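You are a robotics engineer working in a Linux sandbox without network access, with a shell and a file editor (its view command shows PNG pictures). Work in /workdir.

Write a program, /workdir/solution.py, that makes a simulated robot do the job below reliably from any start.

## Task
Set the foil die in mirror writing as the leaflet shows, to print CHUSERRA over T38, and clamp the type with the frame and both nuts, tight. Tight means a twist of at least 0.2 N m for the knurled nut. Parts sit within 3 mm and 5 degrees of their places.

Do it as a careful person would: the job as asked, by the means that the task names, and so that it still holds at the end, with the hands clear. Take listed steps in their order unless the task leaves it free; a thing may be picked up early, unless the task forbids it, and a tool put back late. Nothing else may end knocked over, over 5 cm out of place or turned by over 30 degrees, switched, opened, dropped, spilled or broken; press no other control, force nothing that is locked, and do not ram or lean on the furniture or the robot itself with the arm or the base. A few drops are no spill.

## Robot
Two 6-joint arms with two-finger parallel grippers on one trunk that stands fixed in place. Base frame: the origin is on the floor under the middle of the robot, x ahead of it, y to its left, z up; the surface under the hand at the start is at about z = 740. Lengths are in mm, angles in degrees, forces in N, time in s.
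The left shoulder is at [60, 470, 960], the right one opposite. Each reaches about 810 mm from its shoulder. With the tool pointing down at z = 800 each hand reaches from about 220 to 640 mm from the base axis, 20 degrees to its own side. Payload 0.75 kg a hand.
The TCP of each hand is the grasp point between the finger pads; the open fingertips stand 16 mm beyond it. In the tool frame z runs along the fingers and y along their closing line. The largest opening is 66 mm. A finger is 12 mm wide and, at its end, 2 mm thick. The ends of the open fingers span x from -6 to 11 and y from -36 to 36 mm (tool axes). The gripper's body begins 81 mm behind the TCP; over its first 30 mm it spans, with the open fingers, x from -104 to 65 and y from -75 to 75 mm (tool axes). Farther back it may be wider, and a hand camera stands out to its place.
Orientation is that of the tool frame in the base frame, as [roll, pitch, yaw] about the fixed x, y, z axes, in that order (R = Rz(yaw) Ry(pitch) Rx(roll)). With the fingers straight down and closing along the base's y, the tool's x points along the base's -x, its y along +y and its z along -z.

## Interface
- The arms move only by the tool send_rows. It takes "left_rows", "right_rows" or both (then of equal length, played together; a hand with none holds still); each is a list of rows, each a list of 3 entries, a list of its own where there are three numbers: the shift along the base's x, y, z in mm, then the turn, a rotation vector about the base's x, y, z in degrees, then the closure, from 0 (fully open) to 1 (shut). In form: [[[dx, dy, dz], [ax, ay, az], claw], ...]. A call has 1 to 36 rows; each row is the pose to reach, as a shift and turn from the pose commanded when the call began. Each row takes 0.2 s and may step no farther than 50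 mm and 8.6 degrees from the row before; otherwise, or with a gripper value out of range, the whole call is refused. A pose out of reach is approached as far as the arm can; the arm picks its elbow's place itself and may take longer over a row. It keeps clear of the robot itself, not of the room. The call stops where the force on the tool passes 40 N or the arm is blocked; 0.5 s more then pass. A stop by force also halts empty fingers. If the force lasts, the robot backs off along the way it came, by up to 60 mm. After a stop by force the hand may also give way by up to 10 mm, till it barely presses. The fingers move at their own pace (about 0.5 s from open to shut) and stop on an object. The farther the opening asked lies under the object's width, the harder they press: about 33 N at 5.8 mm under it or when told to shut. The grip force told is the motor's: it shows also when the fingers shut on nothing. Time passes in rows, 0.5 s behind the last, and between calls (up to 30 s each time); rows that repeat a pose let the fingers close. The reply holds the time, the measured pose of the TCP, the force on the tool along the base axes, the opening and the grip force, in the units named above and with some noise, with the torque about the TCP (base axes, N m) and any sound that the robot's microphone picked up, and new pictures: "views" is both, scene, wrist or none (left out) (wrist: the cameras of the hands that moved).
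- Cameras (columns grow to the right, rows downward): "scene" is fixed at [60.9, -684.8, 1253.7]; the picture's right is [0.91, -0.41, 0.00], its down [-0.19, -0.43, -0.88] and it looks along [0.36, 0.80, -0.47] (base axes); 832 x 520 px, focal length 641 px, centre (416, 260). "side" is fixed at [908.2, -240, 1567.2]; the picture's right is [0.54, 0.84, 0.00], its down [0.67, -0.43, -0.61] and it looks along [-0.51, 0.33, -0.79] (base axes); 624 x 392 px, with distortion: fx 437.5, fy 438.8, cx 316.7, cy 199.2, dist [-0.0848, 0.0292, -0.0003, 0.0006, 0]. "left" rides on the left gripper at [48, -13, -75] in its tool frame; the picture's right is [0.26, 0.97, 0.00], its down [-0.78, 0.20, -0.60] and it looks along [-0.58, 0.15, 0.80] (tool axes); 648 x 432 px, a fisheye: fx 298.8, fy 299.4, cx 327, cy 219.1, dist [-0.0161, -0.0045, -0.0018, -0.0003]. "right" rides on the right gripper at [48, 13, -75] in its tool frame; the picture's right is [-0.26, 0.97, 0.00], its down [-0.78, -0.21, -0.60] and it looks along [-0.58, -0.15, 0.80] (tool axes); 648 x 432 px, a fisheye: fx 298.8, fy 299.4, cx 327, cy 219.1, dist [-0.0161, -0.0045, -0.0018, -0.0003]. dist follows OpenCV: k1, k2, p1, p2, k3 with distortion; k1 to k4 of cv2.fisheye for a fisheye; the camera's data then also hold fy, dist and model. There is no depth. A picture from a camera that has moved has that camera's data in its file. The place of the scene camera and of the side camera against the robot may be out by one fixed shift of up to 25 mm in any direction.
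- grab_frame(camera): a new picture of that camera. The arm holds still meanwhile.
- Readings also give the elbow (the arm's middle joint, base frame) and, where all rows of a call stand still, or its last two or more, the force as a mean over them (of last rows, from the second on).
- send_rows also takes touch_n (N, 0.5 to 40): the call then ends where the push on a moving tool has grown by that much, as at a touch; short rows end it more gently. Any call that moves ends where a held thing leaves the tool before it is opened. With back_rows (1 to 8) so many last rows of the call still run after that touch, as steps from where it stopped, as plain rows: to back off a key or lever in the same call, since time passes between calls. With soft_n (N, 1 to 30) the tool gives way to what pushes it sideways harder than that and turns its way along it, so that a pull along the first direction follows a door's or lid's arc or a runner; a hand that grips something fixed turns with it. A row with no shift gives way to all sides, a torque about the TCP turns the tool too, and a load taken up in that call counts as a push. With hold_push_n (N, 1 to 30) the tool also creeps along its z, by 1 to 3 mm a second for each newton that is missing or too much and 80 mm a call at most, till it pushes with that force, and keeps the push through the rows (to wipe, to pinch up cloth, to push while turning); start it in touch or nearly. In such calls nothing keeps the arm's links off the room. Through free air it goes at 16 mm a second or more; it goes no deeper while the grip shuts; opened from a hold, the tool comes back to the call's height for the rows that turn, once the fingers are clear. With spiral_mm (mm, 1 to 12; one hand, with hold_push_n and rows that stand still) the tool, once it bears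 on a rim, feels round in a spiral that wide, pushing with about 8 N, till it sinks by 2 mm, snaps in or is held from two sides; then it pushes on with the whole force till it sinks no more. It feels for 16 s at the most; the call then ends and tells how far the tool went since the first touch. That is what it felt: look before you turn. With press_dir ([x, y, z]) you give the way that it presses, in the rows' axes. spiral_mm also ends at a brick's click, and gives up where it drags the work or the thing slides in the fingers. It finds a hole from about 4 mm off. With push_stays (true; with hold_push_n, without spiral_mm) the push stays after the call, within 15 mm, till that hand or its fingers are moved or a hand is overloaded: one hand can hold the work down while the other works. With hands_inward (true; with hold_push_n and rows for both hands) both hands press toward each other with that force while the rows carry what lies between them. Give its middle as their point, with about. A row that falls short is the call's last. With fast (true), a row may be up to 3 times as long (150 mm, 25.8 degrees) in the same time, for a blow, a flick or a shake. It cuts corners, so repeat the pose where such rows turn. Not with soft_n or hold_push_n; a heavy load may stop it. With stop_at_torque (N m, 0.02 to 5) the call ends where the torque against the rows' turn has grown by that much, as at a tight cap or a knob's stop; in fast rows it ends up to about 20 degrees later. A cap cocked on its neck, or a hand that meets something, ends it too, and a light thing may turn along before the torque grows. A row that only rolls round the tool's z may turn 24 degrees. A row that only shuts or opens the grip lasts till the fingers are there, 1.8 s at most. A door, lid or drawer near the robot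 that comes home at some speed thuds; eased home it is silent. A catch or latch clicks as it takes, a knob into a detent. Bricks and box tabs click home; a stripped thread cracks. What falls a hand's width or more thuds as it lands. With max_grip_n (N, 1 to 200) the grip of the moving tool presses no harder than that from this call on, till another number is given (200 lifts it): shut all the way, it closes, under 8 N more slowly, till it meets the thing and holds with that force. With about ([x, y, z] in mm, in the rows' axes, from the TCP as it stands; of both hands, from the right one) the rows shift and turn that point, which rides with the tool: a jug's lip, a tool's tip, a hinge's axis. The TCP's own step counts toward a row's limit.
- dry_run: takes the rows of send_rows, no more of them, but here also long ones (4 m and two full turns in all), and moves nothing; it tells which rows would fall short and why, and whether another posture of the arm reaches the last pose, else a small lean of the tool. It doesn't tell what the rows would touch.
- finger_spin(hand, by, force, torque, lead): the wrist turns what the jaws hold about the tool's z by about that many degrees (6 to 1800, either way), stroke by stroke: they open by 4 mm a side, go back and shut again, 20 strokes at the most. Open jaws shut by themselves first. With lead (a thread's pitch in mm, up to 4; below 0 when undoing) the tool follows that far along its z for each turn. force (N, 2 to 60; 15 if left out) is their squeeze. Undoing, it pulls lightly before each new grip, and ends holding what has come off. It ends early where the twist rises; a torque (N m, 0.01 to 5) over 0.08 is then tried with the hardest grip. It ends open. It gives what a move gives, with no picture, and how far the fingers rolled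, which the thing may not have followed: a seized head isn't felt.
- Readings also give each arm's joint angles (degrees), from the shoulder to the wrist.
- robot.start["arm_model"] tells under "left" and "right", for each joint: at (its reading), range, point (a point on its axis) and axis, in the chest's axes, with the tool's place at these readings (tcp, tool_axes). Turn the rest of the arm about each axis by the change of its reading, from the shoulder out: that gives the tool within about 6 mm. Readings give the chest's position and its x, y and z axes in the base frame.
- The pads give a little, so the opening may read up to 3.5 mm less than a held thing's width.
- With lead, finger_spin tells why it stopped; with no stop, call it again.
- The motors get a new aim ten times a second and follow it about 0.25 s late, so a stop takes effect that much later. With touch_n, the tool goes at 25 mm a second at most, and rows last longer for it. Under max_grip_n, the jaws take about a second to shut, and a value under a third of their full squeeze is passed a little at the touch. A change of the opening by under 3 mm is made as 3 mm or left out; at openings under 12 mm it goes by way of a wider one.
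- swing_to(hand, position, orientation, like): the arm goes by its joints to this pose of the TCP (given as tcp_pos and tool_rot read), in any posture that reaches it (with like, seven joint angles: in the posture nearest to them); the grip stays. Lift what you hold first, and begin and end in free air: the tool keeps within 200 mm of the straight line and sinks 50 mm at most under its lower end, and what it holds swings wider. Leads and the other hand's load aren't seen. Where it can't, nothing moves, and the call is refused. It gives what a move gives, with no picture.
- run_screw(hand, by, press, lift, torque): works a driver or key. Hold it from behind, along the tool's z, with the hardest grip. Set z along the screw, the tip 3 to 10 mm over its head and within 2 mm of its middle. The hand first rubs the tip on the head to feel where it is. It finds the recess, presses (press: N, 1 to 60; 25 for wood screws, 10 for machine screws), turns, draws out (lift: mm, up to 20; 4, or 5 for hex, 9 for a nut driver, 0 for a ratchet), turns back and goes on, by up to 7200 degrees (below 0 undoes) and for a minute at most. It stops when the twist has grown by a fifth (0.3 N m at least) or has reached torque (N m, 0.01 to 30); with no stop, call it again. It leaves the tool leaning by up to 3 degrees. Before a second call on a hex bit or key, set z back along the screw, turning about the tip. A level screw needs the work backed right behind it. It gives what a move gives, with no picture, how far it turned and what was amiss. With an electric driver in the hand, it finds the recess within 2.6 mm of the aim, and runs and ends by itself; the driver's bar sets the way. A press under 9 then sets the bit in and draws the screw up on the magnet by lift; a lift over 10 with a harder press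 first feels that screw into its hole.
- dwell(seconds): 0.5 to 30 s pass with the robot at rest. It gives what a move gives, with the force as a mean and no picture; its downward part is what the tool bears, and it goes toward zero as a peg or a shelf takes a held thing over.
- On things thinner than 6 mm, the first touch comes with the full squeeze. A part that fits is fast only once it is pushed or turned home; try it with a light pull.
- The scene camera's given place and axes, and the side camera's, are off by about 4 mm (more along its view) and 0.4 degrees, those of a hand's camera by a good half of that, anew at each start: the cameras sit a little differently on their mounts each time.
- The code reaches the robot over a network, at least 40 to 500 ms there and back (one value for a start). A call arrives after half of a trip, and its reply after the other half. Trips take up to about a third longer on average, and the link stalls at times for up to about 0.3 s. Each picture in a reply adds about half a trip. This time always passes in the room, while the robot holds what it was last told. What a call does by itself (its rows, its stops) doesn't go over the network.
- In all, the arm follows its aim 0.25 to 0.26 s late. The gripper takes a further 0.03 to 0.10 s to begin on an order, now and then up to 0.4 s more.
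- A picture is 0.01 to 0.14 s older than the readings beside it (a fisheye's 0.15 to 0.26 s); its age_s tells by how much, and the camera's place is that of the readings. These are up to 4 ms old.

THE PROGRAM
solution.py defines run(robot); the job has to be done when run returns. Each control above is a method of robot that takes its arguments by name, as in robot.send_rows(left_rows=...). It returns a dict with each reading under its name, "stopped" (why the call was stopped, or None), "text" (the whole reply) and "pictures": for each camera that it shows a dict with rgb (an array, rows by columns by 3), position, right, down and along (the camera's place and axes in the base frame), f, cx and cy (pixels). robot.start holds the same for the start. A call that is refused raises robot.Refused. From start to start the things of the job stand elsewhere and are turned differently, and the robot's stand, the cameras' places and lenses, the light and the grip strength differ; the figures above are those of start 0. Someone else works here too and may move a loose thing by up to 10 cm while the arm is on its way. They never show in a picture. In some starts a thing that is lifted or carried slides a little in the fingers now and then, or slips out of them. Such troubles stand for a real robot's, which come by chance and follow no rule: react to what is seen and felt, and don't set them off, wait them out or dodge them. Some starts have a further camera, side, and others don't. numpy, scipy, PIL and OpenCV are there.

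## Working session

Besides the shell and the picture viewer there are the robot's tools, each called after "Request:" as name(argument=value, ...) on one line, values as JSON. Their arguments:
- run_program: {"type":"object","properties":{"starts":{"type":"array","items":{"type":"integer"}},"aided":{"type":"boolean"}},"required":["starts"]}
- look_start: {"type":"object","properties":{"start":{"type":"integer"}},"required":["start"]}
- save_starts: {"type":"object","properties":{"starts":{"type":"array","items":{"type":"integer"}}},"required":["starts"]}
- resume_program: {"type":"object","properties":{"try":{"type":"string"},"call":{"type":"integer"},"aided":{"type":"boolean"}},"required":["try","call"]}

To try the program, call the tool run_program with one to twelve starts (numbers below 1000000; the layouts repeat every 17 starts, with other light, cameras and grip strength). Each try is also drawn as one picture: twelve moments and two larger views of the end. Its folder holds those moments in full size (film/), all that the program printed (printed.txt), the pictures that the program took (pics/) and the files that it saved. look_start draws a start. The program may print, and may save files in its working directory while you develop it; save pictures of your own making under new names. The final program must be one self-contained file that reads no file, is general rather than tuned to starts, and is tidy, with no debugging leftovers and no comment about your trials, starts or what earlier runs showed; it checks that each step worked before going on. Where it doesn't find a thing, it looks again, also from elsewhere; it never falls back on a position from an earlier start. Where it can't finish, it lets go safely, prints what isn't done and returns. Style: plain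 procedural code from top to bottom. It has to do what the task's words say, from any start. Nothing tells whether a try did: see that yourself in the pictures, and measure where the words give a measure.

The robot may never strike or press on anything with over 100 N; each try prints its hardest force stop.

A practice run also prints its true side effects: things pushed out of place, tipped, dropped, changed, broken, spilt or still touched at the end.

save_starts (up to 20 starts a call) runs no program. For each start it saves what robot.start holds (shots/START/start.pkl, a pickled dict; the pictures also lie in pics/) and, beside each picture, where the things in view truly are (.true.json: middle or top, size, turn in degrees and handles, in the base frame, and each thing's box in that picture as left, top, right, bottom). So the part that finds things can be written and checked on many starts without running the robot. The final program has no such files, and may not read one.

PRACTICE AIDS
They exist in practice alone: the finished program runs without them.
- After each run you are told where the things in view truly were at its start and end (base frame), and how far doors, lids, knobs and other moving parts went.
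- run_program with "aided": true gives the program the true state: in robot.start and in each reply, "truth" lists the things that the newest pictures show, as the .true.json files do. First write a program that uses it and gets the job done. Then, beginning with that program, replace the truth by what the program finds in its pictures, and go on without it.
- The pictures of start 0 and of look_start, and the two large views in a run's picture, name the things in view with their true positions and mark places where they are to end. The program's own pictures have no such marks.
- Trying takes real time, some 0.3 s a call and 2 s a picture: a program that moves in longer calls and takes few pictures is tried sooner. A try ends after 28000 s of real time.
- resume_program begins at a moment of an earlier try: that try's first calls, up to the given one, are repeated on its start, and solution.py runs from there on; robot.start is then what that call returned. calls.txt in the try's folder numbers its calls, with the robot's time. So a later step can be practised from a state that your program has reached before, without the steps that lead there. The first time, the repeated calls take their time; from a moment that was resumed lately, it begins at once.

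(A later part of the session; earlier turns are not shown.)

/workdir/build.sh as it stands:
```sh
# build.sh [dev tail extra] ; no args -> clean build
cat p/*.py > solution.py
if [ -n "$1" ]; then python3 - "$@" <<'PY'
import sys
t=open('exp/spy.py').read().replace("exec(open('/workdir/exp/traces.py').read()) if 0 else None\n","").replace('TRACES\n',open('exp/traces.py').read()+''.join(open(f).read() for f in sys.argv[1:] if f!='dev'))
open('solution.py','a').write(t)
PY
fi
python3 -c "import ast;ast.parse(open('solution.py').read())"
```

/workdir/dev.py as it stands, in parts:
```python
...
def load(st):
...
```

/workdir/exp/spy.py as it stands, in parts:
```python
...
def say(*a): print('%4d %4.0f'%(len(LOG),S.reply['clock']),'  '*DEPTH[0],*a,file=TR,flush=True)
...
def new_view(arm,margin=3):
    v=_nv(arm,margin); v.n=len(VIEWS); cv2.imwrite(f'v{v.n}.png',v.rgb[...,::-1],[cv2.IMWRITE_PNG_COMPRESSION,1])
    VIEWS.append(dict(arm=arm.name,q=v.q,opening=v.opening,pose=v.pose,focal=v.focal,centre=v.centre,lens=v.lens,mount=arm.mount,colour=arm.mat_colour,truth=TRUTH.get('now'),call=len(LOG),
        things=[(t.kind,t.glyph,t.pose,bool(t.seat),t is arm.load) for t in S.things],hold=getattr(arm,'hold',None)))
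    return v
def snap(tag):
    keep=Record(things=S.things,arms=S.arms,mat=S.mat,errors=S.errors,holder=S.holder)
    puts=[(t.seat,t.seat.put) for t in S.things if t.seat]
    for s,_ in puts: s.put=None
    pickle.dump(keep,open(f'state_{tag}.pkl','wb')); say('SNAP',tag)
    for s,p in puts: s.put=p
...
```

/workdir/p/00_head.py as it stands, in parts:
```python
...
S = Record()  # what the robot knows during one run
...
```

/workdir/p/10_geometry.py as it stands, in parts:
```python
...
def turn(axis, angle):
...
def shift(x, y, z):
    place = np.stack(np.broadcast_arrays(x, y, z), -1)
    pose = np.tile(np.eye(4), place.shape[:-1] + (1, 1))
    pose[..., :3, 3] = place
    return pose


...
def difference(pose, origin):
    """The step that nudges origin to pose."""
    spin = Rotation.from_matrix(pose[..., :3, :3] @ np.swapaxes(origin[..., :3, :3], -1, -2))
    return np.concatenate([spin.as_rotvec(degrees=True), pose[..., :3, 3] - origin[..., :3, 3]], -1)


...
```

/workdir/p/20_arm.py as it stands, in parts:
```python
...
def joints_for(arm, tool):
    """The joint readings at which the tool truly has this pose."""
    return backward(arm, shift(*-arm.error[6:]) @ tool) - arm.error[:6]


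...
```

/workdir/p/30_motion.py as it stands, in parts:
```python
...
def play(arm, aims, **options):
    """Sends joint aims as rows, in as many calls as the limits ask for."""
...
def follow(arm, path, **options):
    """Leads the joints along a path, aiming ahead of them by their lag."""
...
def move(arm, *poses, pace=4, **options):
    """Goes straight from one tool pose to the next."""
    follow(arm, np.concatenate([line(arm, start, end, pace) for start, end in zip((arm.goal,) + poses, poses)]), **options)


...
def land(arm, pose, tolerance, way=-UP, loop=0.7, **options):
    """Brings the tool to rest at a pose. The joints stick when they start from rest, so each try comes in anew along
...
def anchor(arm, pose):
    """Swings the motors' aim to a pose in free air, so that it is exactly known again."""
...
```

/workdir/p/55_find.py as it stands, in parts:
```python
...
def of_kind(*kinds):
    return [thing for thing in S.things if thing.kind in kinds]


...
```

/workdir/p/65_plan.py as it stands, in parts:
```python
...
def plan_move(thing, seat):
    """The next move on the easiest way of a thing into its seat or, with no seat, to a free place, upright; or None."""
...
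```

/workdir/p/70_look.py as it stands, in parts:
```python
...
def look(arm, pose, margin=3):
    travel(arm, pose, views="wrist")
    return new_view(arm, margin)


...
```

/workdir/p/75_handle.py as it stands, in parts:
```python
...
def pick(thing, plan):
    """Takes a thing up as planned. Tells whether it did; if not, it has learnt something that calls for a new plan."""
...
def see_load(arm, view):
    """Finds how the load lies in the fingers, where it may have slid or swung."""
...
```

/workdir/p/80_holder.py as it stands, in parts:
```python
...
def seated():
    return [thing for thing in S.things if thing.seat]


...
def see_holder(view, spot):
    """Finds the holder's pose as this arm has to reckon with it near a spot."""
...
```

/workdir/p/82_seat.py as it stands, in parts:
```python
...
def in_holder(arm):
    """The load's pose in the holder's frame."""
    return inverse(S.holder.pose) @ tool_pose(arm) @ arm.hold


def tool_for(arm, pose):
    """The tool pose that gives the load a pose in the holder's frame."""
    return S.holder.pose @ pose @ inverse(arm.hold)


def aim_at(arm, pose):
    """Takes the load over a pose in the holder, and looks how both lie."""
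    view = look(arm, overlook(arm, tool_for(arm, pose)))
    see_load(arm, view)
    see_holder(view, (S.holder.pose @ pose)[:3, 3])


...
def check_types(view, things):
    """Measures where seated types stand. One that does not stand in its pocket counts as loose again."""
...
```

```bash
cd /workdir; cat exp/spy.py exp/traces.py exp/x_types.py; cat d2.py sub.py tr.sh mont.py; ls exp runs
```

```text
# ================================================================ DEV TAIL
import pickle, time, traceback
np.set_printoptions(precision=1, suppress=True, linewidth=200)
LOG=[]; TR=open('trace.txt','w'); NPIC=[0]; TRUTH={}; DEPTH=[0]; VIEWS=[]
def say(*a): print('%4d %4.0f'%(len(LOG),S.reply['clock']),'  '*DEPTH[0],*a,file=TR,flush=True)
class Spy:
    def __init__(s,r): s.r=r
    def __getattr__(s,k):
        f=getattr(s.r,k)
        if not callable(f) or k=='Refused': return f
        def g(**kw):
            r=f(**kw)
            LOG.append((k,kw,{a:b for a,b in r.items() if a!='pictures'}))
            if r.get('truth'): TRUTH['now']=r['truth']
            if r['stopped']: say('STOPPED',r['stopped'])
            if 'out of reach' in r['text']: say('SHORT',[l for l in r['text'].split('\n') if 'out of reach' in l])
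            return r
        return g
NAMES={'three':'3','eight':'8','six':'6'}
def tname(t):
    n=t['name']
    return NAMES.get(n.split()[1],n.split()[1].upper()) if n.endswith(' type') else n.split()[-1]
def cen(y): return y.pose[:3,3]+y.pose[:3,2]*dict(type=14,nut=5,holder=20,frame=4)[y.kind]
def desc(x,cmp=True):
    if isinstance(x,Record):
        if hasattr(x,'shape'):
            s=f"<{x.glyph or x.kind} {cen(x)} yaw {heading(x.pose):.1f} lean {lean(x.pose):.0f}"
            T=[t for t in TRUTH.get('now',[]) if (t['name'].endswith(' type') if x.kind=='type' else tname(t)==x.kind)]
            t=min(T,key=lambda t:norm(cen(x)-t['centre']),default=None)
            if cmp and t and norm(cen(x)-t['centre'])<25: s+=f" |{tname(t)} d{cen(x)-t['centre']} yaw {t['yaw']:.0f} tilt {t['tilt']}"
            return s+'>'
        if hasattr(x,'shoulder'): return x.name
        if hasattr(x,'twist'): return f"plan({x.arm.name} w{x.width} j{x.jaws} th{180-lean(x.grip):.0f} tw{norm(difference(x.twist,np.eye(4))[:3]):.0f} {'SEAT' if x.seat else 'put'})"
        if hasattr(x,'ways'): return 'seat '+x.name
        if hasattr(x,'rgb'): return f'v{x.n}'
    if isinstance(x,np.ndarray): return str(x[:3,3]) if x.shape==(4,4) else str(x) if x.size<7 else '..'
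    if isinstance(x,list): return '['+' '.join(desc(y) for y in x)+']'
    if callable(x): return 'f'
    return f'{x:.2f}' if isinstance(x,float) else str(x)
def trace(name,pre=False,post=None):
    f=globals()[name]
    def g(*a,**k):
        if pre: say(name,*map(desc,a)); DEPTH[0]+=1
        t0=time.time()
        try: r=f(*a,**k)
        except Exception as e: say(name,'raises',repr(e)); raise
        finally: DEPTH[0]-=pre
        if post: say(name,'->',post(r,*a),'(%.0fs)'%(time.time()-t0) if not pre and time.time()-t0>2 else '')
        return r
    globals()[name]=g
_nv=new_view
def new_view(arm,margin=3):
    v=_nv(arm,margin); v.n=len(VIEWS); cv2.imwrite(f'v{v.n}.png',v.rgb[...,::-1],[cv2.IMWRITE_PNG_COMPRESSION,1])
    VIEWS.append(dict(arm=arm.name,q=v.q,opening=v.opening,pose=v.pose,focal=v.focal,centre=v.centre,lens=v.lens,mount=arm.mount,colour=arm.mat_colour,truth=TRUTH.get('now'),call=len(LOG),
        things=[(t.kind,t.glyph,t.pose,bool(t.seat),t is arm.load) for t in S.things],hold=getattr(arm,'hold',None)))
    return v
def snap(tag):
    keep=Record(things=S.things,arms=S.arms,mat=S.mat,errors=S.errors,holder=S.holder)
    puts=[(t.seat,t.seat.put) for t in S.things if t.seat]
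    for s,_ in puts: s.put=None
    pickle.dump(keep,open(f'state_{tag}.pkl','wb')); say('SNAP',tag)
    for s,p in puts: s.put=p
exec(open('/workdir/exp/traces.py').read()) if 0 else None
TRACES
_run=run
def run(robot):
    if robot.start.get('truth'): TRUTH['now']=robot.start['truth']
    try: _run(Spy(robot))
    except Exception: print(traceback.format_exc()[-1200:])
    finally:
        pickle.dump((LOG,VIEWS,S.mat.pose,[(a.error,a.mount,a.bias) for a in S.arms]),open('log.pkl','wb'))
for n in ('examine','search','find_again','put_down','seat_type','drag','recover','advance','find_plates'): trace(n,True)
trace('find_bodies',post=lambda r,*a:desc(a[0][-3:])+desc(r))
trace('plan_move',post=lambda r,*a:desc(r))
trace('still_there',post=lambda r,t,v:f'{r} {desc(v)} {desc(t)}')
trace('pick',post=lambda r,t,p:f'{r} width {opening(p.arm)}')
trace('land',post=lambda r,arm,pose,*a:f'miss {tool_pose(arm)[:3,3]-pose[:3,3]}')
trace('see_load',post=lambda r,arm,v:f'{desc(v)} {desc(arm.load)} hold {arm.hold[:3,3]}')
trace('see_holder',post=lambda r,v,s:f'{desc(v)} {desc(S.holder)}')
trace('check_types',post=lambda r,v,ts:' '.join(f'{t.glyph} {(inverse(S.holder.pose@t.seat.pose)@t.pose)[0,3]:.1f}' if t.seat else t.glyph+' LOOSE' for t in ts))
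trace('in_holder',post=lambda r,*a:desc(r))
trace('holder_target',post=lambda r:f'{desc(r)} yaw {heading(r):.0f} from {desc(S.holder)} mat {desc(S.mat.pose)} {heading(S.mat.pose):.1f}')
_do=do_job
def do_job():
    _do(); snap('types'); print('types done at call',len(LOG))
from dev import *
class Lazy(dict):
    def __missing__(s,n): s[n]=mkview(n); return s[n]
def mkview(n,margin=3):
    d=R.V[n]; arm=S.arms[d['arm']=='right']; arm.mat_colour=R.V[n]['colour']
    P=forward(arm,d['q']); rgb=np.ascontiguousarray(cv2.imread(f'{R.dir}/v{n}.png')[...,::-1])
    S.reply={'pictures':{arm.name:dict(rgb=rgb,f=d['focal'][0],fy=d['focal'][1],cx=d['centre'][0],cy=d['centre'][1],dist=d['lens'])},arm.name+'_tcp_pos':P[:3,3],arm.name+'_tool_rot':Rotation.from_matrix(P[:3,:3]).as_euler('xyz',degrees=True),arm.name+'_grip_width':d['opening']}
    v=new_view(arm,margin); v.n=n; v.truth=d['truth']; return v
R=Record()
def openrun(d):
    R.dir=d if '/' in d else 'runs/'+d; R.LOG,R.V,mat,A=pickle.load(open(R.dir+'/log.pkl','rb')); mkarms()
    for arm,a in zip(S.arms,A): arm.error,arm.mount,arm.bias=a; arm.load=None; arm.direction=np.ones(6)
    S.mat=Record(kind='mat',shape=MAT_SHAPE,pose=mat); S.reserved=[]; S.things=[]; R.v=Lazy(); return R.v
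def world(n):
    S.things=[]
    for kind,g,pose,seat,held in R.V[n]['things']:
        t=Record(kind=kind,glyph=g,pose=pose,seat=seat or None,examined=False,tipped=15<lean(pose)<60,shape=TYPE_SHAPES[g] if kind=='type' else dict(nut=NUT_SHAPE,holder=HOLDER_SHAPE,frame=FRAME_SHAPE)[kind]); S.things.append(t)
        if held: arm=S.arms[R.V[n]['arm']=='right']; arm.load=t; arm.hold=R.V[n]['hold']
        if kind=='holder': S.holder=t
def crop(v,p,im=None,r=60,sc=3):
    im=bgr(v) if im is None else im; k=im.shape[1]/648; c=(project(v,np.array(p,float))*k).astype(int); r=int(r*k)
    im=cv2.copyMakeBorder(im,r,r,r,r,cv2.BORDER_CONSTANT); c=np.clip(c,0,[648*k-1,432*k-1]).astype(int)
    return cv2.resize(im[c[1]:c[1]+2*r,c[0]:c[0]+2*r],None,fx=sc/k,fy=sc/k,interpolation=cv2.INTER_CUBIC)
def grey(a): return cv2.cvtColor(np.uint8(np.clip(a*127+127,0,255)),cv2.COLOR_GRAY2BGR)
def ds(x): return f"<{x.glyph or x.kind} {place(x)} yaw {heading(x.pose):.0f} lean {lean(x.pose):.0f}>" if x else 'None'
def sub(f,*pairs):
    import glob
    f=glob.glob(f'/workdir/p/{f}*.py')[0] if '/' not in f else f; s=open(f).read()
    for a,b in zip(pairs[::2],pairs[1::2]):
        assert s.count(a)==1,(f,s.count(a),a); s=s.replace(a,b)
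    open(f,'w').write(s)
# tr.sh run from to [width]: condensed trace
grep -vE "find_bodies -> \[v[0-9]*\]\[\]|land ->|in_holder|find_plates \[" runs/$1/trace.txt | sed -E 's/ +/ /g; s/\[ /[/g; s/ \]/]/g' | awk -v a=$2 -v b=$3 '$1>=a && $1<=b' | cut -c1-${4:-150}
import cv2, numpy as np, sys
def mont(files,out,cols=2,scale=1.0):
    ims=[cv2.imread(f) if isinstance(f,str) else f for f in files]
    ims=[cv2.resize(i,None,fx=scale,fy=scale,interpolation=cv2.INTER_CUBIC if scale>1 else cv2.INTER_AREA) for i in ims]
    H=max(i.shape[0] for i in ims); W=max(i.shape[1] for i in ims)
    ims=[np.pad(i,((0,H-i.shape[0]),(0,W-i.shape[1]),(0,0))) for i in ims]
    while len(ims)%cols: ims.append(np.zeros_like(ims[0]))
    cv2.imwrite(out,np.vstack([np.hstack(ims[i:i+cols]) for i in range(0,len(ims),cols)]))
if __name__=='__main__':
    mont(sys.argv[4:],sys.argv[1],int(sys.argv[2]),float(sys.argv[3]))
exp:
c1.py
common.py
e1.py
e2.py
e3.py
e4.py
e5.py
e6.py
e7.py
spy.py
traces.py
x_types.py

runs:
002_start2
003_start0
004_start0
004_start13
004_start8
005_start13
006_start13
007_start13
008_start13
009_start13
010_start13
011_start1
011_start2
012_start1
012_start2
013_start0
013_start11
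013_start12
013_start14
013_start15
013_start3
013_start4
013_start5
013_start6
013_start7
013_start8
013_start9
014_start0
014_start13
015_start1
015_start11
015_start13
015_start14
015_start2
015_start3
015_start5
015_start7
```

View /workdir/start0/pics/000_scene.png

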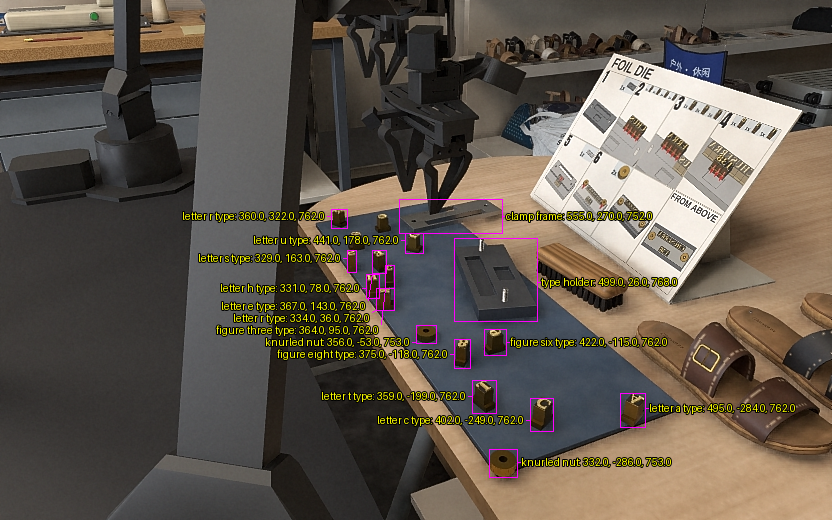

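```bash
cd /workdir; ls runs/015_start5 | grep -v '^v' ; tail -5 runs/015_start5/trace.txt; python3 - <<'E'
import json,glob
for s in range(17):
    T={}
    for f in glob.glob(f'shots/{s}/pics/*.true.json'):
        d=json.load(open(f))
        for t in (d if isinstance(d,list) else d.get('things',[])): T[t['name']]=t
    o=[]
    for n,t in T.items():
        if 'frame' in n or 'nut' in n or 'holder' in n or 'board' in n: o.append(f"{n.split()[-1]}({t['centre'][0]:.0f},{t['centre'][1]:.0f},{t['centre'][2]:.0f} y{t['yaw']:.0f} t{t['tilt']})")
    print(s,' '.join(sorted(o)))
E
```

```text
calls.txt
film
film.png
log.pkl
pics
printed.txt
solution.py
state_types.pkl
trace.txt
 359 1309      in_holder -> [-11.7 -17.4  12.7] 
 359 1309      in_holder -> [-11.7 -17.4  12.7] 
 361 1315      see_holder -> v85 <holder [412.9  85.2 768. ] yaw -106.5 lean 0 |holder d[-1.1 -0.8  0. ] yaw -106 tilt 0> 
 361 1315      check_types -> 8 1.7 
 361 1315  SNAP types
0 frame(555,270,752 y-177 t0) holder(499,26,768 y73 t0) nut(332,-286,753 y110 t0)
1 frame(617,202,751 y10 t5) holder(486,-22,768 y-90 t0) nut(466,-263,753 y-81 t0)
2 frame(676,306,749 y-89 t10) holder(580,21,768 y70 t0) nut(498,-185,753 y-89 t0)
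3 frame(529,303,752 y-87 t0) holder(396,66,768 y-4 t0) nut(445,-17,753 y-41 t0)
4 frame(494,267,752 y-64 t0) holder(397,48,768 y90 t0) nut(467,-276,753 y163 t0)
5 frame(546,269,752 y-147 t0) holder(437,80,768 y-90 t0) nut(359,-198,753 y-164 t0)
6 frame(593,202,752 y95 t0) holder(487,-20,768 y-90 t0) nut(491,-208,753 y-109 t0)
7 frame(437,378,752 y-4 t0) holder(380,68,768 y-90 t0) nut(370,-197,753 y-57 t0)
8 frame(507,292,752 y-90 t0) holder(433,77,768 y-90 t0) nut(539,-147,753 y-132 t0)
9 frame(601,307,752 y-22 t0) holder(487,80,768 y-90 t0) nut(472,-254,745 y173 t0)
10 frame(507,209,752 y-122 t0) holder(387,-70,768 y-90 t0) nut(442,-279,753 y115 t0)
11 frame(535,296,752 y-91 t0) holder(509,-27,768 y149 t0) nut(550,-275,753 y129 t0)
12 frame(534,305,752 y-91 t0) holder(505,40,768 y112 t0) nut(580,-90,753 y170 t0)
13 frame(452,337,752 y93 t0) holder(388,21,768 y-90 t0) nut(315,-196,753 y-35 t0)
14 frame(518,241,751 y-17 t4) holder(387,30,768 y-90 t0) nut(336,-258,753 y-2 t0)
15 frame(514,263,752 y-142 t5) holder(386,27,768 y-91 t0) nut(420,-217,753 y-163 t0)
16 frame(459,190,752 y-2 t0) holder(385,-117,768 y-90 t0) nut(454,-266,753 y-28 t0)
```

```bash
cd /workdir; python3 mont.py v/m.png 2 1.0 runs/015_start5/v85.png runs/015_start5/v84.png; tail -3 runs/015_start5/calls.txt | cut -c1-200; cat exp/e7.py | head -80; cat dev.py
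```

```text
360 1311.3 s send_rows
361 1315.1 s send_rows
362 1320.7 s send_rows
def main(robot):
    begin(robot)
    RH=rot(Z,-90.3); tH=np.array([388.1,20.6,748])
    h='right'; c=np.array([315,-196.,0]); R=down(122.5)
    go(robot,h,c+[0,0,820],R); grip(robot,h,.35)
    for k in range(6): print(land(robot,h,c+[0,0,790],R))
    print(land(robot,h,c+[0,0,767],R)); grip(robot,h,1)
    go(robot,h,c+[0,0,840],R); st(robot,h,'knurled nut','lifted')
    t=tH+RH@[75,0,0]
    go(robot,h,t+[0,0,90],R)
    for k in range(10): print(land(robot,h,t+[0,0,64],R,learn=.5))
    st(robot,h,'knurled nut','over')
    print(land(robot,h,t+[0,0,56],R,rise=14)); st(robot,h,'knurled nut','on')
    S.r=robot.send_rows(right_rows=[[[0,0,0],[0,0,0],1]]*2,hold_push_n=5,spiral_mm=3); print(rest(S.r)); st(robot,h,'knurled nut','spiral')
    for k in range(3):
        S.r=robot.send_rows(right_rows=[[[0,0,0],[0,0,-15*i],1] for i in range(1,5)],hold_push_n=3); print(rest(S.r)); st(robot,h,'knurled nut','turned')
    for k in range(5):
        S.r=robot.finger_spin(hand=h,by=360 if k<2 else 1800,force=15,torque=.3,lead=1.25); LOG.append(('spin',h,None,S.r)); print(rest(S.r))
        st(robot,h,'knurled nut','spun')
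        if 'nothing' in str(S.r['stopped']): break
import glob,pickle,sys,time,json,os
import mont
exec(compile(''.join(open(f).read() for f in sorted(glob.glob('p/*.py'))),'solution','exec'))
np.set_printoptions(precision=2,suppress=True,linewidth=170)
DATA={int(f.split('start')[1].split('/')[0]):f for f in sorted(glob.glob('runs/01[23]_start*/log.pkl'))}
def mkarms():
    S.arms=[Record(name=n,side=s,shoulder=np.array([60,470*s,960.]),error=np.zeros(9),trim=np.zeros(6),direction=np.zeros(6),closure=0.,aim=np.zeros(6)) for n,s in(('left',1),('right',-1))]
def load(st):
    start,LOG=pickle.load(open(DATA[st],'rb')); mkarms(); S.reply=start; V=[]; T={}
    for arm in S.arms:
        arm.mount=inverse(tool_pose(arm))@given_pose(start['pictures'][arm.name]); arm.mat_colour=(0,0); V.append(new_view(arm,10)); V[-1].phase=0; V[-1].truth=start['truth']
    parks=0
    for k,kw,b,r in LOG:
        S.reply=r
        for arm in S.arms:
            if arm.name in r.get('pictures',{}): V.append(new_view(arm,10)); V[-1].phase=1 if parks<2 else 2 if parks<4 else 3; V[-1].truth=r['truth']
            if k=='send_rows' and arm.name+'_rows' in kw and 'views' not in kw and norm(np.array(r[arm.name+'_tcp_pos'])-[300,330*arm.side,960])<8: parks+=1
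    return V
def truths(V):
    T={}
    for v in V:
        for t in v.truth: T[(t['name'],tuple(t['centre']))]=t
    return list(T.values())
def bgr(v): return np.ascontiguousarray(v.rgb[...,::-1])
NAMES={'three':'3','eight':'8','six':'6'}
def tthing(t):
    n=t['name']; c=t['centre']; P=shift(c[0],c[1],t['foot_top_z'][0])@turn(Z,t['yaw'])
    if n=='type board': return Record(kind='mat',shape=MAT_SHAPE,pose=shift(c[0],c[1],MAT)@turn(Z,t['yaw']+90),t=t,glyph=None)
    if n=='type holder': return Record(kind='holder',shape=HOLDER_SHAPE,pose=P,t=t,glyph=None)
    if n=='clamp frame': return Record(kind='frame',shape=FRAME_SHAPE,pose=P,t=t,glyph=None)
    if n=='knurled nut': return Record(kind='nut',shape=NUT_SHAPE,pose=P,t=t,glyph=None)
    if n.endswith(' type'):
        g=n.split()[1]; g=NAMES.get(g,g.upper()); return Record(kind='type',glyph=g,shape=TYPE_SHAPES[g],pose=P,t=t)
def tthings(v): return [x for x in map(tthing,v.truth) if x]
def overlay(v,things,sc=2,col=(0,255,0),im=None,allpts=False):
    if im is None: im=cv2.resize(bgr(v),None,fx=sc,fy=sc,interpolation=cv2.INTER_CUBIC)
    for th in things:
        P,o,_,w=edge_misses(v,th,[x for x in things if x is not th],3)
        for p,ww in zip(project(v,P),w): cv2.circle(im,tuple(np.round(((p+.5)*sc-.5)*8).astype(int)),6,col if ww>.3 else (0,0,255),-1,cv2.LINE_AA,3)
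    return im
def setup(st,fine=True):
    V=load(st); C=sorted([v for v in V if v.phase<3],key=lambda v:v.arm.name); S.things=[]
    for arm in S.arms: fit_mount(arm,[v for v in C if v.arm is arm])
    for v in V: v.pose=true_pose(v.arm,v.q)@v.arm.mount; v.clear=clear_of_fingers(v,4)
    S.mat=Record(shape=MAT_SHAPE,pose=find_mat_roughly(V[:4]),kind='mat'); calibrate_roughly(C)
    if fine: calibrate(C,[S.mat])
    for v in V: v.pose=true_pose(v.arm,v.q)@v.arm.mount
    return V,C
def camerr(st,V):
    K,A=pickle.load(open(f'v/cam{st}.pkl','rb')); G=S.mat.pose@inverse([a[1] for a in A if a[0]['name']=='type board'][0])
    return G,np.array([difference(true_pose(v.arm,v.q)@shift(0,0,40),G@k[2]@inverse(v.arm.mount)@shift(0,0,40)) for v,k in zip(V,K) if k[3]>.6 and k[6]==3])
```

View /workdir/v/m.png

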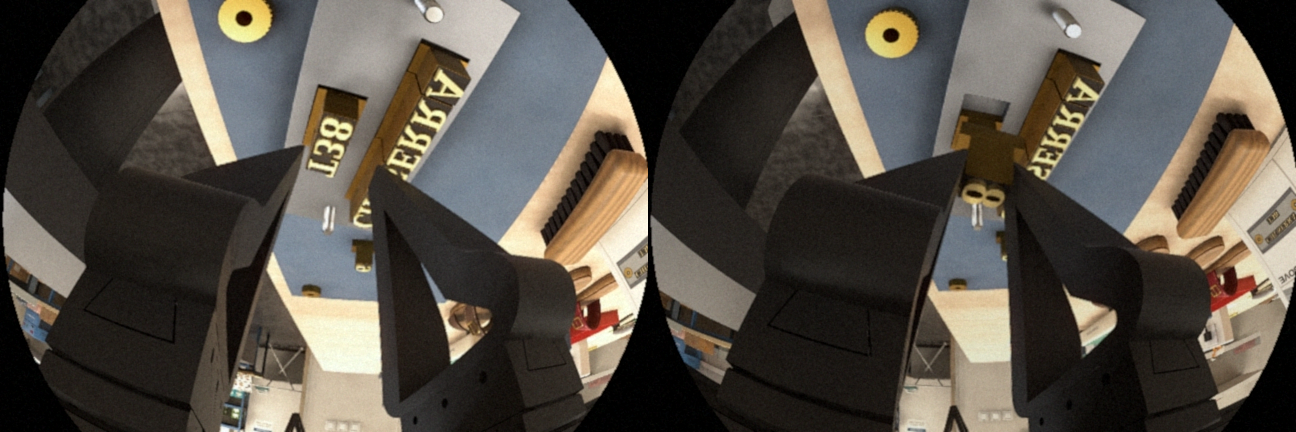

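```bash
cd /workdir
cat > exp/x_res.py <<'E'
def load_state(f):
    keep=pickle.load(open(f,'rb')); S.things,S.arms,S.mat,S.errors,S.holder=keep.things,keep.arms,keep.mat,keep.errors,keep.holder
def tru(name):
    return [(t['centre'],t['yaw'],t['tilt']) for t in TRUTH.get('now',[]) if name in t['name']]
def rel(p):
    return np.r_[p[:3,3], difference(p,np.eye(4))[:3]]
np.set_printoptions(precision=2)
E
cat > exp/x_f1.py <<'E'
def do_job():
    load_state('/workdir/runs/015_start5/state_types.pkl')
    pose=shift(0,0,21)
    seat=Record(kind="frame", name="the frame", glyph=None, width=60, tilt=20, put=None, pose=pose, ways=np.array([[pose, shift(0,0,25)@pose]]))
    fr=of_kind('frame')[0]
    for _ in range(3):
        plan=plan_move(fr,seat)
        if pick(fr,plan): break
    arm=plan.arm
    aim_at(arm,shift(0,-45,21)); aim_at(arm,shift(0,45,21)); aim_at(arm,pose)
    for z in (60,47):
        land(arm,tool_for(arm,shift(0,0,z)),0.7,views='wrist'); v=new_view(arm); see_load(arm,v); see_holder(v,S.holder.pose[:3,3]); say('REL',rel(in_holder(arm)))
    snap('frameover')
    for k in range(12):
        land(arm,tool_for(arm,shift(0,0,44)),0.5); a=rel(in_holder(arm))
        move(arm,tool_for(arm,shift(0,0,33)),pace=1.5,views='wrist' if k<3 else 'none'); b=rel(in_holder(arm))
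        if k<3: new_view(arm)
        say('TRY',a,b,tru('frame'))
        move(arm,tool_for(arm,shift(0,0,55)))
E
bash build.sh dev exp/x_res.py exp/x_f1.py
```

```text
(no output)
```

Request:
resume_program(try="015_start5", call=361, aided=true)

```text
start 5: the program ran to its end; ended at 1697 s after 108 calls; force stops 0; side effects: ft frame is still touched; picture: runs/016_start5/film.png
truly, at the start (base frame, mm): type holder middle [437.0, 80.0, 768.0], turned -90.0 degrees; letter c type middle [511.0, 99.0, 762.0], turned 134.0 degrees; letter h type middle [379.0, 235.0, 762.0], turned -136.0 degrees; letter u type middle [351.0, 17.0, 762.0], turned -154.0 degrees; letter s type middle [338.0, 354.0, 762.0], turned 120.0 degrees; letter e type middle [527.0, 168.0, 762.0], turned 100.0 degrees; letter r type middle [301.0, 61.0, 747.0], turned -180.0 degrees; letter r type middle [332.0, -59.0, 762.0], turned 166.0 degrees; letter a type middle [313.0, -207.0, 754.0], turned -166.0 degrees; letter t type middle [470.0, -42.0, 762.0], turned 9.0 degrees; figure three type middle [382.0, 316.0, 762.0], turned -157.0 degrees; figure eight type middle [547.0, 39.0, 762.0], turned 9.0 degrees; clamp frame middle [546.0, 269.0, 752.0], turned -147.0 degrees; knurled nut middle [357.0, 148.0, 753.0], turned -38.0 degrees; knurled nut middle [359.0, -198.0, 753.0], turned -164.0 degrees; figure six type middle [422.0, -65.0, 762.0], turned -90.0 degrees
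truly, at the end (base frame, mm): type holder middle [414.0, 86.0, 768.0], turned -106.0 degrees; letter c type middle [417.0, 32.0, 775.0], turned -106.0 degrees; letter h type middle [421.0, 46.0, 775.0], turned -106.0 degrees; letter u type middle [426.0, 61.0, 775.0], turned -106.0 degrees; letter s type middle [429.0, 74.0, 775.0], turned -106.0 degrees; letter e type middle [433.0, 86.0, 775.0], turned -106.0 degrees; letter r type middle [441.0, 113.0, 775.0], turned -106.0 degrees; letter r type middle [437.0, 100.0, 775.0], turned -106.0 degrees; letter a type middle [446.0, 128.0, 775.0], turned -107.0 degrees; letter t type middle [393.0, 79.0, 775.0], turned -106.0 degrees; figure three type middle [397.0, 91.0, 775.0], turned -106.0 degrees; figure eight type middle [401.0, 103.0, 775.0], turned -106.0 degrees; clamp frame middle [332.0, 449.0, 934.0], turned 0.0 degrees; knurled nut middle [357.0, 148.0, 753.0], turned -38.0 degrees; knurled nut middle [359.0, -198.0, 753.0], turned -164.0 degrees; letter o type middle [422.0, 319.0, 762.0], turned -90.0 degrees
```

```bash
cd /workdir; cat runs/016_start5/trace.txt | sed -E 's/ +/ /g; s/\[ /[/g; s/ \]/]/g' | grep -v "in_holder\|land ->" | cut -c1-220; cd runs/016_start5; python3 ../../mont.py ../../v/m.png 3 1.0 v1.png v2.png v3.png v4.png v5.png v6.png
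```

```text
 0 1315 plan_move -> plan(left w60.0 j66.0 th0 tw0 SEAT) 
 2 1320 still_there -> True v0 <frame [545.01 268.46 752.12] yaw -147.2 lean 0 |frame d[-0.99 -0.54 0.12] yaw -147 tilt 0> 
 2 1320 find_bodies -> [v0][] 
 11 1351 pick -> True width 59.5 (20s)
 12 1356 see_load -> v1 <frame [367.5 91.2 816.21] yaw -106.2 lean 1 |frame d[-1.5 -1.8 0.21] yaw -106 tilt 1> hold [0.92 0.01 17.8] 
 12 1356 see_holder -> v1 <holder [413.25 84.97 768.18] yaw -106.4 lean 0 |holder d[-0.75 -1.03 0.18] yaw -106 tilt 0> 
 13 1359 see_load -> v2 <frame [454.41 64.69 820.35] yaw -106.4 lean 1 |frame d[-1.59 -1.31 0.35] yaw -107 tilt 0> hold [0.83 0.01 17.91] 
 13 1359 see_holder -> v2 <holder [412.49 84.17 767.02] yaw -106.6 lean 0 |holder d[-1.51 -1.83 -0.98] yaw -106 tilt 0> 
 14 1362 see_load -> v3 <frame [408.59 77.49 814.58] yaw -106.2 lean 1 |frame d[-1.41 -1.51 0.58] yaw -106 tilt 1> hold [0.8 0.01 17.92] 
 14 1362 see_holder -> v3 <holder [412.85 85.7 768.39] yaw -106.4 lean 0 |holder d[-1.15 -0.3 0.39] yaw -106 tilt 0> 
 16 1370 see_load -> v4 <frame [412.63 86.03 812.28] yaw -106.3 lean 0 |frame d[-1.37 -0.97 0.28] yaw -107 tilt 1> hold [0.76 -0.02 17.9] 
 16 1370 see_holder -> v4 <holder [412.78 84.57 767.48] yaw -106.2 lean 0 |holder d[-1.22 -1.43 -0.52] yaw -106 tilt 0> 
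 16 1370 REL [-1.42 -0.52 60.8 0.28 0.09 -0.11]
 17 1374 see_load -> v5 <frame [413.11 84.54 798.82] yaw -106.0 lean 0 |frame d[-1.89 -1.46 -0.18] yaw -106 tilt 1> hold [0.79 0.03 18.01] 
 17 1374 see_holder -> v5 <holder [412.81 84.78 767.95] yaw -106.3 lean 0 |holder d[-1.19 -1.22 -0.05] yaw -106 tilt 0> 
 17 1374 REL [0.14 0.36 46.87 0.13 0.19 0.32]
 17 1374 SNAP frameover
 24 1400 TRY [0.69 0.11 45.7 -0.16 -0.03 0.12] [0.35 0.01 32.82 -0.15 -0.02 0.15] [([414.0, 86.0, 785.0], -106.0, 1)]
 31 1425 TRY [-0.1 0.06 43.79 0.03 0.18 -0.17] [-0.7 -0.67 32.71 -0.07 0.29 0.05] [([414.0, 87.0, 785.0], -106.0, 1)]
 39 1453 TRY [-0.68 -1.47 41.81 -0.26 0.07 0.03] [-0.19 -0.28 32.33 -0.25 -0.03 -0.05] [([414.0, 86.0, 784.0], -106.0, 1)]
 46 1478 TRY [0.02 -0.36 44.29 -0.07 0.18 -0.07] [-0.13 -0.49 32.51 -0.07 0.29 -0.05] [([414.0, 86.0, 785.0], -106.0, 1)]
 54 1506 TRY [-0.21 1.94 45.47 0.25 -0.11 0.03] [-0.07 -0.67 33.11 0.05 -0.01 0.05] [([414.0, 86.0, 785.0], -106.0, 1)]
 62 1534 TRY [0.89 -0.25 44.08 0.14 -0.01 -0.17] [-0.25 -0.92 31.73 -0.26 0.08 0.05] [([414.0, 86.0, 784.0], -106.0, 1)]
 68 1555 TRY [-0.02 0.03 43.59 -0.06 -0.02 0.23] [-0.67 -0.66 32.21 -0.06 0.19 0.15] [([414.0, 87.0, 784.0], -106.0, 1)]
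 76 1583 TRY [0.11 0.66 44.28 0.14 -0.01 0.13] [0.31 -0.34 31.61 0.04 0.09 0.05] [([414.0, 86.0, 783.0], -106.0, 1)]
 84 1611 TRY [0.04 1.31 45.59 -0.06 -0.03 -0.28] [0.23 -0.16 33.5 0.03 0.2 0.25] [([414.0, 86.0, 785.0], -106.0, 1)]
 92 1640 TRY [0.88 1.15 45.06 0.35 -0.2 0.04] [0.52 -0.3 34.7 0.05 -0.21 0.05] [([414.0, 86.0, 786.0], -106.0, 1)]
 98 1660 TRY [-0.11 -0.03 44.08 0.14 -0.01 0.03] [-0.33 -0.77 31.91 -0.06 0.19 0.05] [([414.0, 87.0, 784.0], -106.0, 1)]
 106 1688 TRY [0.4 0.14 44.4 -0.17 0.17 -0.08] [0.68 1.02 39.39 0.04 0.09 0.04] [([415.0, 85.0, 791.0], -106.0, 1)]
```

View /workdir/v/m.png

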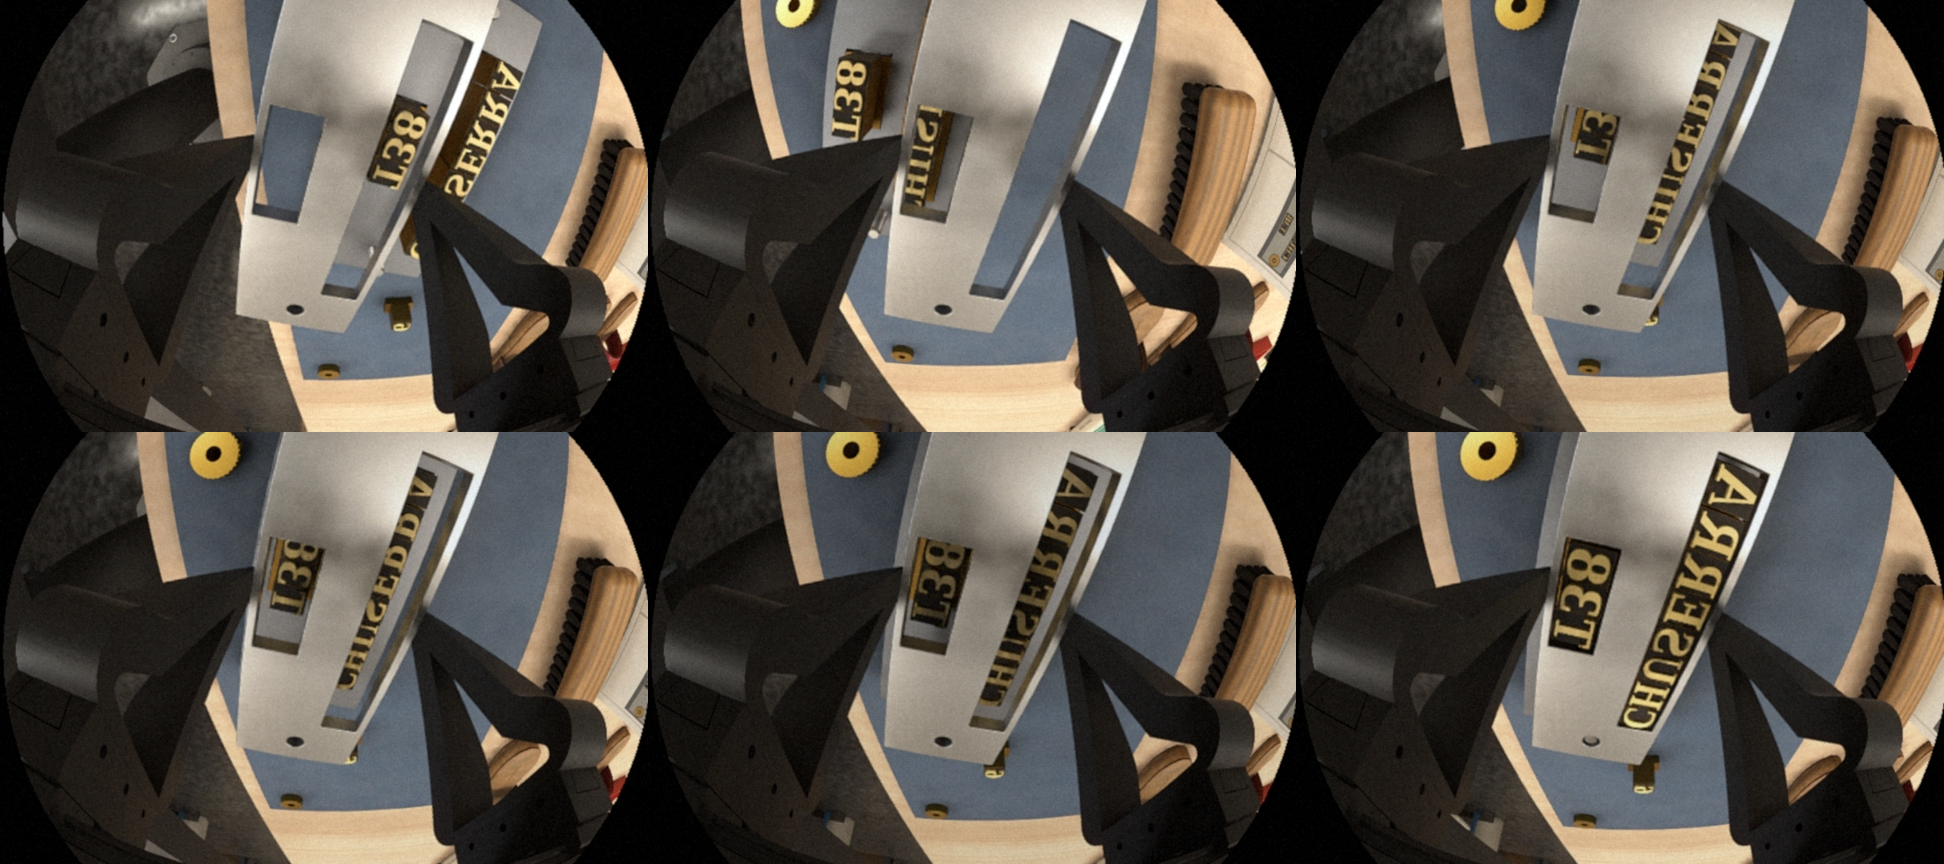

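```bash
cd /workdir; sed -n '1p;377,380p' runs/016_start5/calls.txt; wc -l runs/016_start5/calls.txt
cat > exp/x_f2.py <<'E'
def do_job():
    load_state('/workdir/runs/016_start5/state_frameover.pkl')
    arm=S.arms[0]; rng=np.random.default_rng(1)
    for k in range(24):
        a=rng.uniform(0,6.28); r=[1.2,2.0][k//2%2]
        off=shift(r*np.cos(a),r*np.sin(a)-0.45,0)@turn(Z,rng.uniform(-.5,.5))
        move(arm,tool_for(arm,shift(0,0,62)@off))
        move(arm,tool_for(arm,shift(0,0,35)@off),pace=2); b=rel(in_holder(arm)); c=''
        if b[2]>37.5:
            if k%2:
                t=np.arange(1,35)/34; ph=t*2*np.pi*3; rad=4*np.minimum(t*2,1)*np.minimum((1-t)*8,1)
                follow(arm,joints_for(arm,tool_for(arm,shift(rad*np.cos(ph),rad*np.sin(ph),33)@off@turn(Z,rad/4*np.sin(ph*1.7)))))
                c='own'
            else:
                try: play(arm,[arm.aim]*2,hold_push_n=5,spiral_mm=3); c='spiral none'
                except Mishap as e: c='spiral '+str(e)[:60]
        say('TRY',rel(off)[[0,1,5]],b[[0,1,2,5]],c,rel(in_holder(arm))[[0,1,2,4,5]] if c else '',tru('frame'))
        move(arm,tool_for(arm,shift(0,0,55)))
        if arm.astray: anchor(arm,arm.goal)
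    v=look(arm,tool_for(arm,shift(0,-70,90)))
    check_types(v,seated())
E
bash build.sh dev exp/x_res.py exp/x_f2.py
```

```text
1 1.6 s swing_to
377 1369.8 s send_rows
378 1374.1 s send_rows
379 1378.3 s send_rows
380 1382.1 s send_rows
469 runs/016_start5/calls.txt
```

Request:
resume_program(try="016_start5", call=378, aided=true)

```text
start 5: the program ran to its end; ended at 3319 s after 439 calls; force stops 0; side effects: ft frame is still touched; picture: runs/017_start5/film.png
truly, at the start (base frame, mm): type holder middle [437.0, 80.0, 768.0], turned -90.0 degrees; letter c type middle [511.0, 99.0, 762.0], turned 134.0 degrees; letter h type middle [379.0, 235.0, 762.0], turned -136.0 degrees; letter u type middle [351.0, 17.0, 762.0], turned -154.0 degrees; letter s type middle [338.0, 354.0, 762.0], turned 120.0 degrees; letter e type middle [527.0, 168.0, 762.0], turned 100.0 degrees; letter r type middle [301.0, 61.0, 747.0], turned -180.0 degrees; letter r type middle [332.0, -59.0, 762.0], turned 166.0 degrees; letter a type middle [313.0, -207.0, 754.0], turned -166.0 degrees; letter t type middle [470.0, -42.0, 762.0], turned 9.0 degrees; figure three type middle [382.0, 316.0, 762.0], turned -157.0 degrees; figure eight type middle [547.0, 39.0, 762.0], turned 9.0 degrees; clamp frame middle [546.0, 269.0, 752.0], turned -147.0 degrees; knurled nut middle [357.0, 148.0, 753.0], turned -38.0 degrees; knurled nut middle [359.0, -198.0, 753.0], turned -164.0 degrees; figure six type middle [422.0, -65.0, 762.0], turned -90.0 degrees
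truly, at the end (base frame, mm): type holder middle [414.0, 86.0, 768.0], turned -106.0 degrees; letter s type middle [429.0, 74.0, 775.0], turned -107.0 degrees; letter e type middle [433.0, 86.0, 775.0], turned -106.0 degrees; letter r type middle [437.0, 100.0, 775.0], turned -106.0 degrees; clamp frame middle [325.0, 441.0, 935.0], turned -1.0 degrees; knurled nut middle [357.0, 148.0, 753.0], turned -38.0 degrees; knurled nut middle [359.0, -198.0, 753.0], turned -164.0 degrees; letter o type middle [422.0, 319.0, 762.0], turned -90.0 degrees; letter b type middle [357.0, 272.0, 762.0], turned -90.0 degrees; sample sandal middle [630.0, -230.0, 779.0], turned -87.0 degrees; type board middle [442.0, 80.0, 744.0], turned -90.0 degrees; figure six type middle [422.0, -65.0, 762.0], turned -90.0 degrees
```

```bash
cd /workdir; cat runs/017_start5/trace.txt | sed -E 's/ +/ /g; s/\[ /[/g; s/ \]/]/g' | grep -v "in_holder\|land ->" | cut -c1-220 | head -60
```

```text
 2 1381 TRY [-1.2 -0.54 0.45] [0.45 -0.65 35.5 0.15] [([414.0, 86.0, 787.0], -106.0, 1)]
 6 1397 TRY [0.74 0.49 0.45] [1.24 1.99 41.37 0.54] own [3.47 1.81 39.57 -0.5 0.15] [([415.0, 83.0, 792.0], -106.0, 0)]
 10 1405 STOPPED stopped in row 2 (left hand): it sank and bears again, or is held from two sides; the commanded pose is now the measured one
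 10 1416 TRY [-0.76 1.4 -0.08] [0.17 3.43 40.67 0.24] spiral stopped in row 2 (left hand): it sank and bears again, or is [-0.66 -0.74 19.99 -0.46 0.2] [([414.0, 87.0, 773.0], -106.0, 0)]
 15 1434 TRY [0.93 -2.22 -0.09] [2.77 -1.19 39.09 -0.06] own [0.59 -0.34 32.9 -0.1 0.06] [([414.0, 86.0, 786.0], -106.0, 1)]
 18 1443 TRY [-1.14 -0.82 -0.47] [-0.82 -0.67 36.19 -0.25] [([414.0, 87.0, 789.0], -107.0, 2)]
 21 1451 TRY [0.02 -1.65 0.04] [0.34 -0.84 36.69 0.05] [([414.0, 86.0, 790.0], -106.0, 1)]
 25 1460 STOPPED stopped in row 2 (left hand): it sank and bears again, or is held from two sides; the commanded pose is now the measured one
 25 1468 TRY [-0.96 1.31 0.29] [0.09 2.74 40.08 0.25] spiral stopped in row 2 (left hand): it sank and bears again, or is [-0.4 -0.68 19.29 -0.66 0.3] [([414.0, 87.0, 773.0], -106.0, 0)]
 30 1486 TRY [-0.65 1.44 -0.05] [-0.61 3.12 39.47 -0.06] own [0.01 4.96 39.05 -0.6 -0.24] [([419.0, 85.0, 793.0], -107.0, 0)]
 34 1495 STOPPED stopped in row 2 (left hand): it sank and bears again, or is held from two sides; the commanded pose is now the measured one
 34 1500 TRY [0.8 0.44 -0.1] [1.27 1.36 38.1 0.04] spiral stopped in row 2 (left hand): it sank and bears again, or is [0.83 0.56 19.32 -0.19 0.18] [([415.0, 85.0, 773.0], -106.0, 1)]
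 39 1518 TRY [0.35 0.7 -0.24] [1.91 2.42 39.17 -0.46] own [0.62 0.28 31.93 0.18 0.04] [([415.0, 85.0, 786.0], -107.0, 1)]
 42 1527 TRY [-0. -2.45 -0.22] [-0.03 -0.54 37.09 0.15] [([414.0, 86.0, 791.0], -107.0, 1)]
 46 1543 TRY [-1.99 -0.26 0.48] [-1.06 0.89 37.7 0.35] own [-0.33 0.61 34.2 -0.3 0.26] [([415.0, 86.0, 788.0], -106.0, 1)]
 50 1569 TRY [1.16 -0.74 0.22] [1.46 0.08 38. 0.24] spiral none [5.21 1.5 37.05 -0.16 0.55] [([414.0, 81.0, 792.0], -106.0, 0)]
 54 1585 TRY [-1.16 -0.76 -0.22] [9.94 -2.77 38.96 -0.04] own [11.5 -1.2 37.85 -0.77 -0.14] [([410.0, 76.0, 793.0], -107.0, 1)]
 58 1611 TRY [1.07 1.24 0.47] [11.08 -0.97 37.78 0.45] spiral none [16.06 -0.36 36.94 -0.84 0.86] [([410.0, 71.0, 793.0], -106.0, 1)]
 62 1627 TRY [-1.99 -0.65 -0.38] [14.94 -3.15 39.64 0.26] own [16.92 -1.27 36.73 -1.04 0.07] [([408.0, 71.0, 793.0], -107.0, 1)]
 66 1653 TRY [-0.86 -1.29 0.28] [14.9 -3.98 40.53 0.86] spiral none [15.56 -0.56 35.94 -1.03 0.77] [([410.0, 71.0, 793.0], -106.0, 1)]
 69 1661 TRY [-0.91 -1.23 0.42] [13.17 -1.5 35.86 0.36] [([409.0, 74.0, 793.0], -106.0, 1)]
 72 1670 TRY [1.94 0.04 0.03] [15.61 -0.72 35.97 0.05] [([409.0, 71.0, 793.0], -107.0, 1)]
 75 1678 TRY [-1.93 0.06 -0.44] [12.39 -0.46 35.98 -0.55] [([411.0, 75.0, 793.0], -107.0, 1)]
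 78 1687 TRY [-0.76 -1.38 0.35] [14.07 -1.37 35.55 0.06] [([409.0, 73.0, 793.0], -107.0, 1)]
 81 1695 TRY [-1. -1.11 -0.24] [13.58 -1.96 36.36 -0.44] [([409.0, 74.0, 793.0], -107.0, 0)]
 84 1704 TRY [1.07 -2.14 0.01] [15.5 -3.13 36.27 0.16] [([407.0, 72.0, 793.0], -107.0, 1)]
 87 1713 TRY [-2. -0.58 0.25] [11.69 -1.78 35.68 0.25] [([410.0, 76.0, 793.0], -106.0, 1)]
 89 1718 see_holder -> v0 <holder [413.32 84.84 767.65] yaw -106.5 lean 0 |holder d[-0.68 -1.16 -0.35] yaw -106 tilt 0> 
 89 1718 find_again <H [420.35 45.21 774.66] yaw -106.5 lean 0 |H d[-0.65 -0.79 -0.34] yaw -107 tilt 0>
 89 1718 examine [420.34 45.21 773.66]
 94 1739 find_bodies -> [v1 v2 v3][] 
 94 1739 search [420.34 45.21 758.]
 97 1751 find_bodies -> [v4 v5][] 
 100 1767 find_bodies -> [v6 v7][] 
 103 1781 find_bodies -> [v8 v9][] 
 106 1794 find_bodies -> [v10 v11][] 
 109 1810 find_bodies -> [v12 v13][] 
 114 1833 find_bodies -> [v14 v15][] 
 116 1841 find_bodies -> [v16 v17][] 
 120 1865 find_bodies -> [v18 v19][] 
 124 1882 find_bodies -> [v20 v21][] 
 127 1896 find_bodies -> [v22 v23][] 
 131 1915 find_bodies -> [v24 v25][] 
 134 1928 find_bodies -> [v26 v27][] 
 137 1942 find_bodies -> [v28 v29][] 
 140 1953 find_bodies -> [v30 v31][] 
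 142 1963 find_bodies -> [v32 v33][] 
 144 1970 find_bodies -> [v34 v35][] 
 147 1983 find_bodies -> [v36 v37][] 
 149 1991 find_bodies -> [v38 v39][] 
 151 2003 find_bodies -> [v40 v41][] 
 154 2014 find_bodies -> [v42 v43][] 
 156 2023 find_bodies -> [v44 v45][] 
 158 2034 find_bodies -> [v46 v47][] 
 158 2034 find_again <8 [399.46 101.39 774.65] yaw -106.5 lean 0 |8 d[-1.54 -2.61 -0.35] yaw -106 tilt 0>
 158 2034 examine [399.45 101.39 773.65]
 162 2056 find_bodies -> [v48 v49 v50][] 
 162 2056 search [399.45 101.39 758.]
 165 2069 find_bodies -> [v51 v52][] 
 168 2080 find_bodies -> [v53 v54][] 
```

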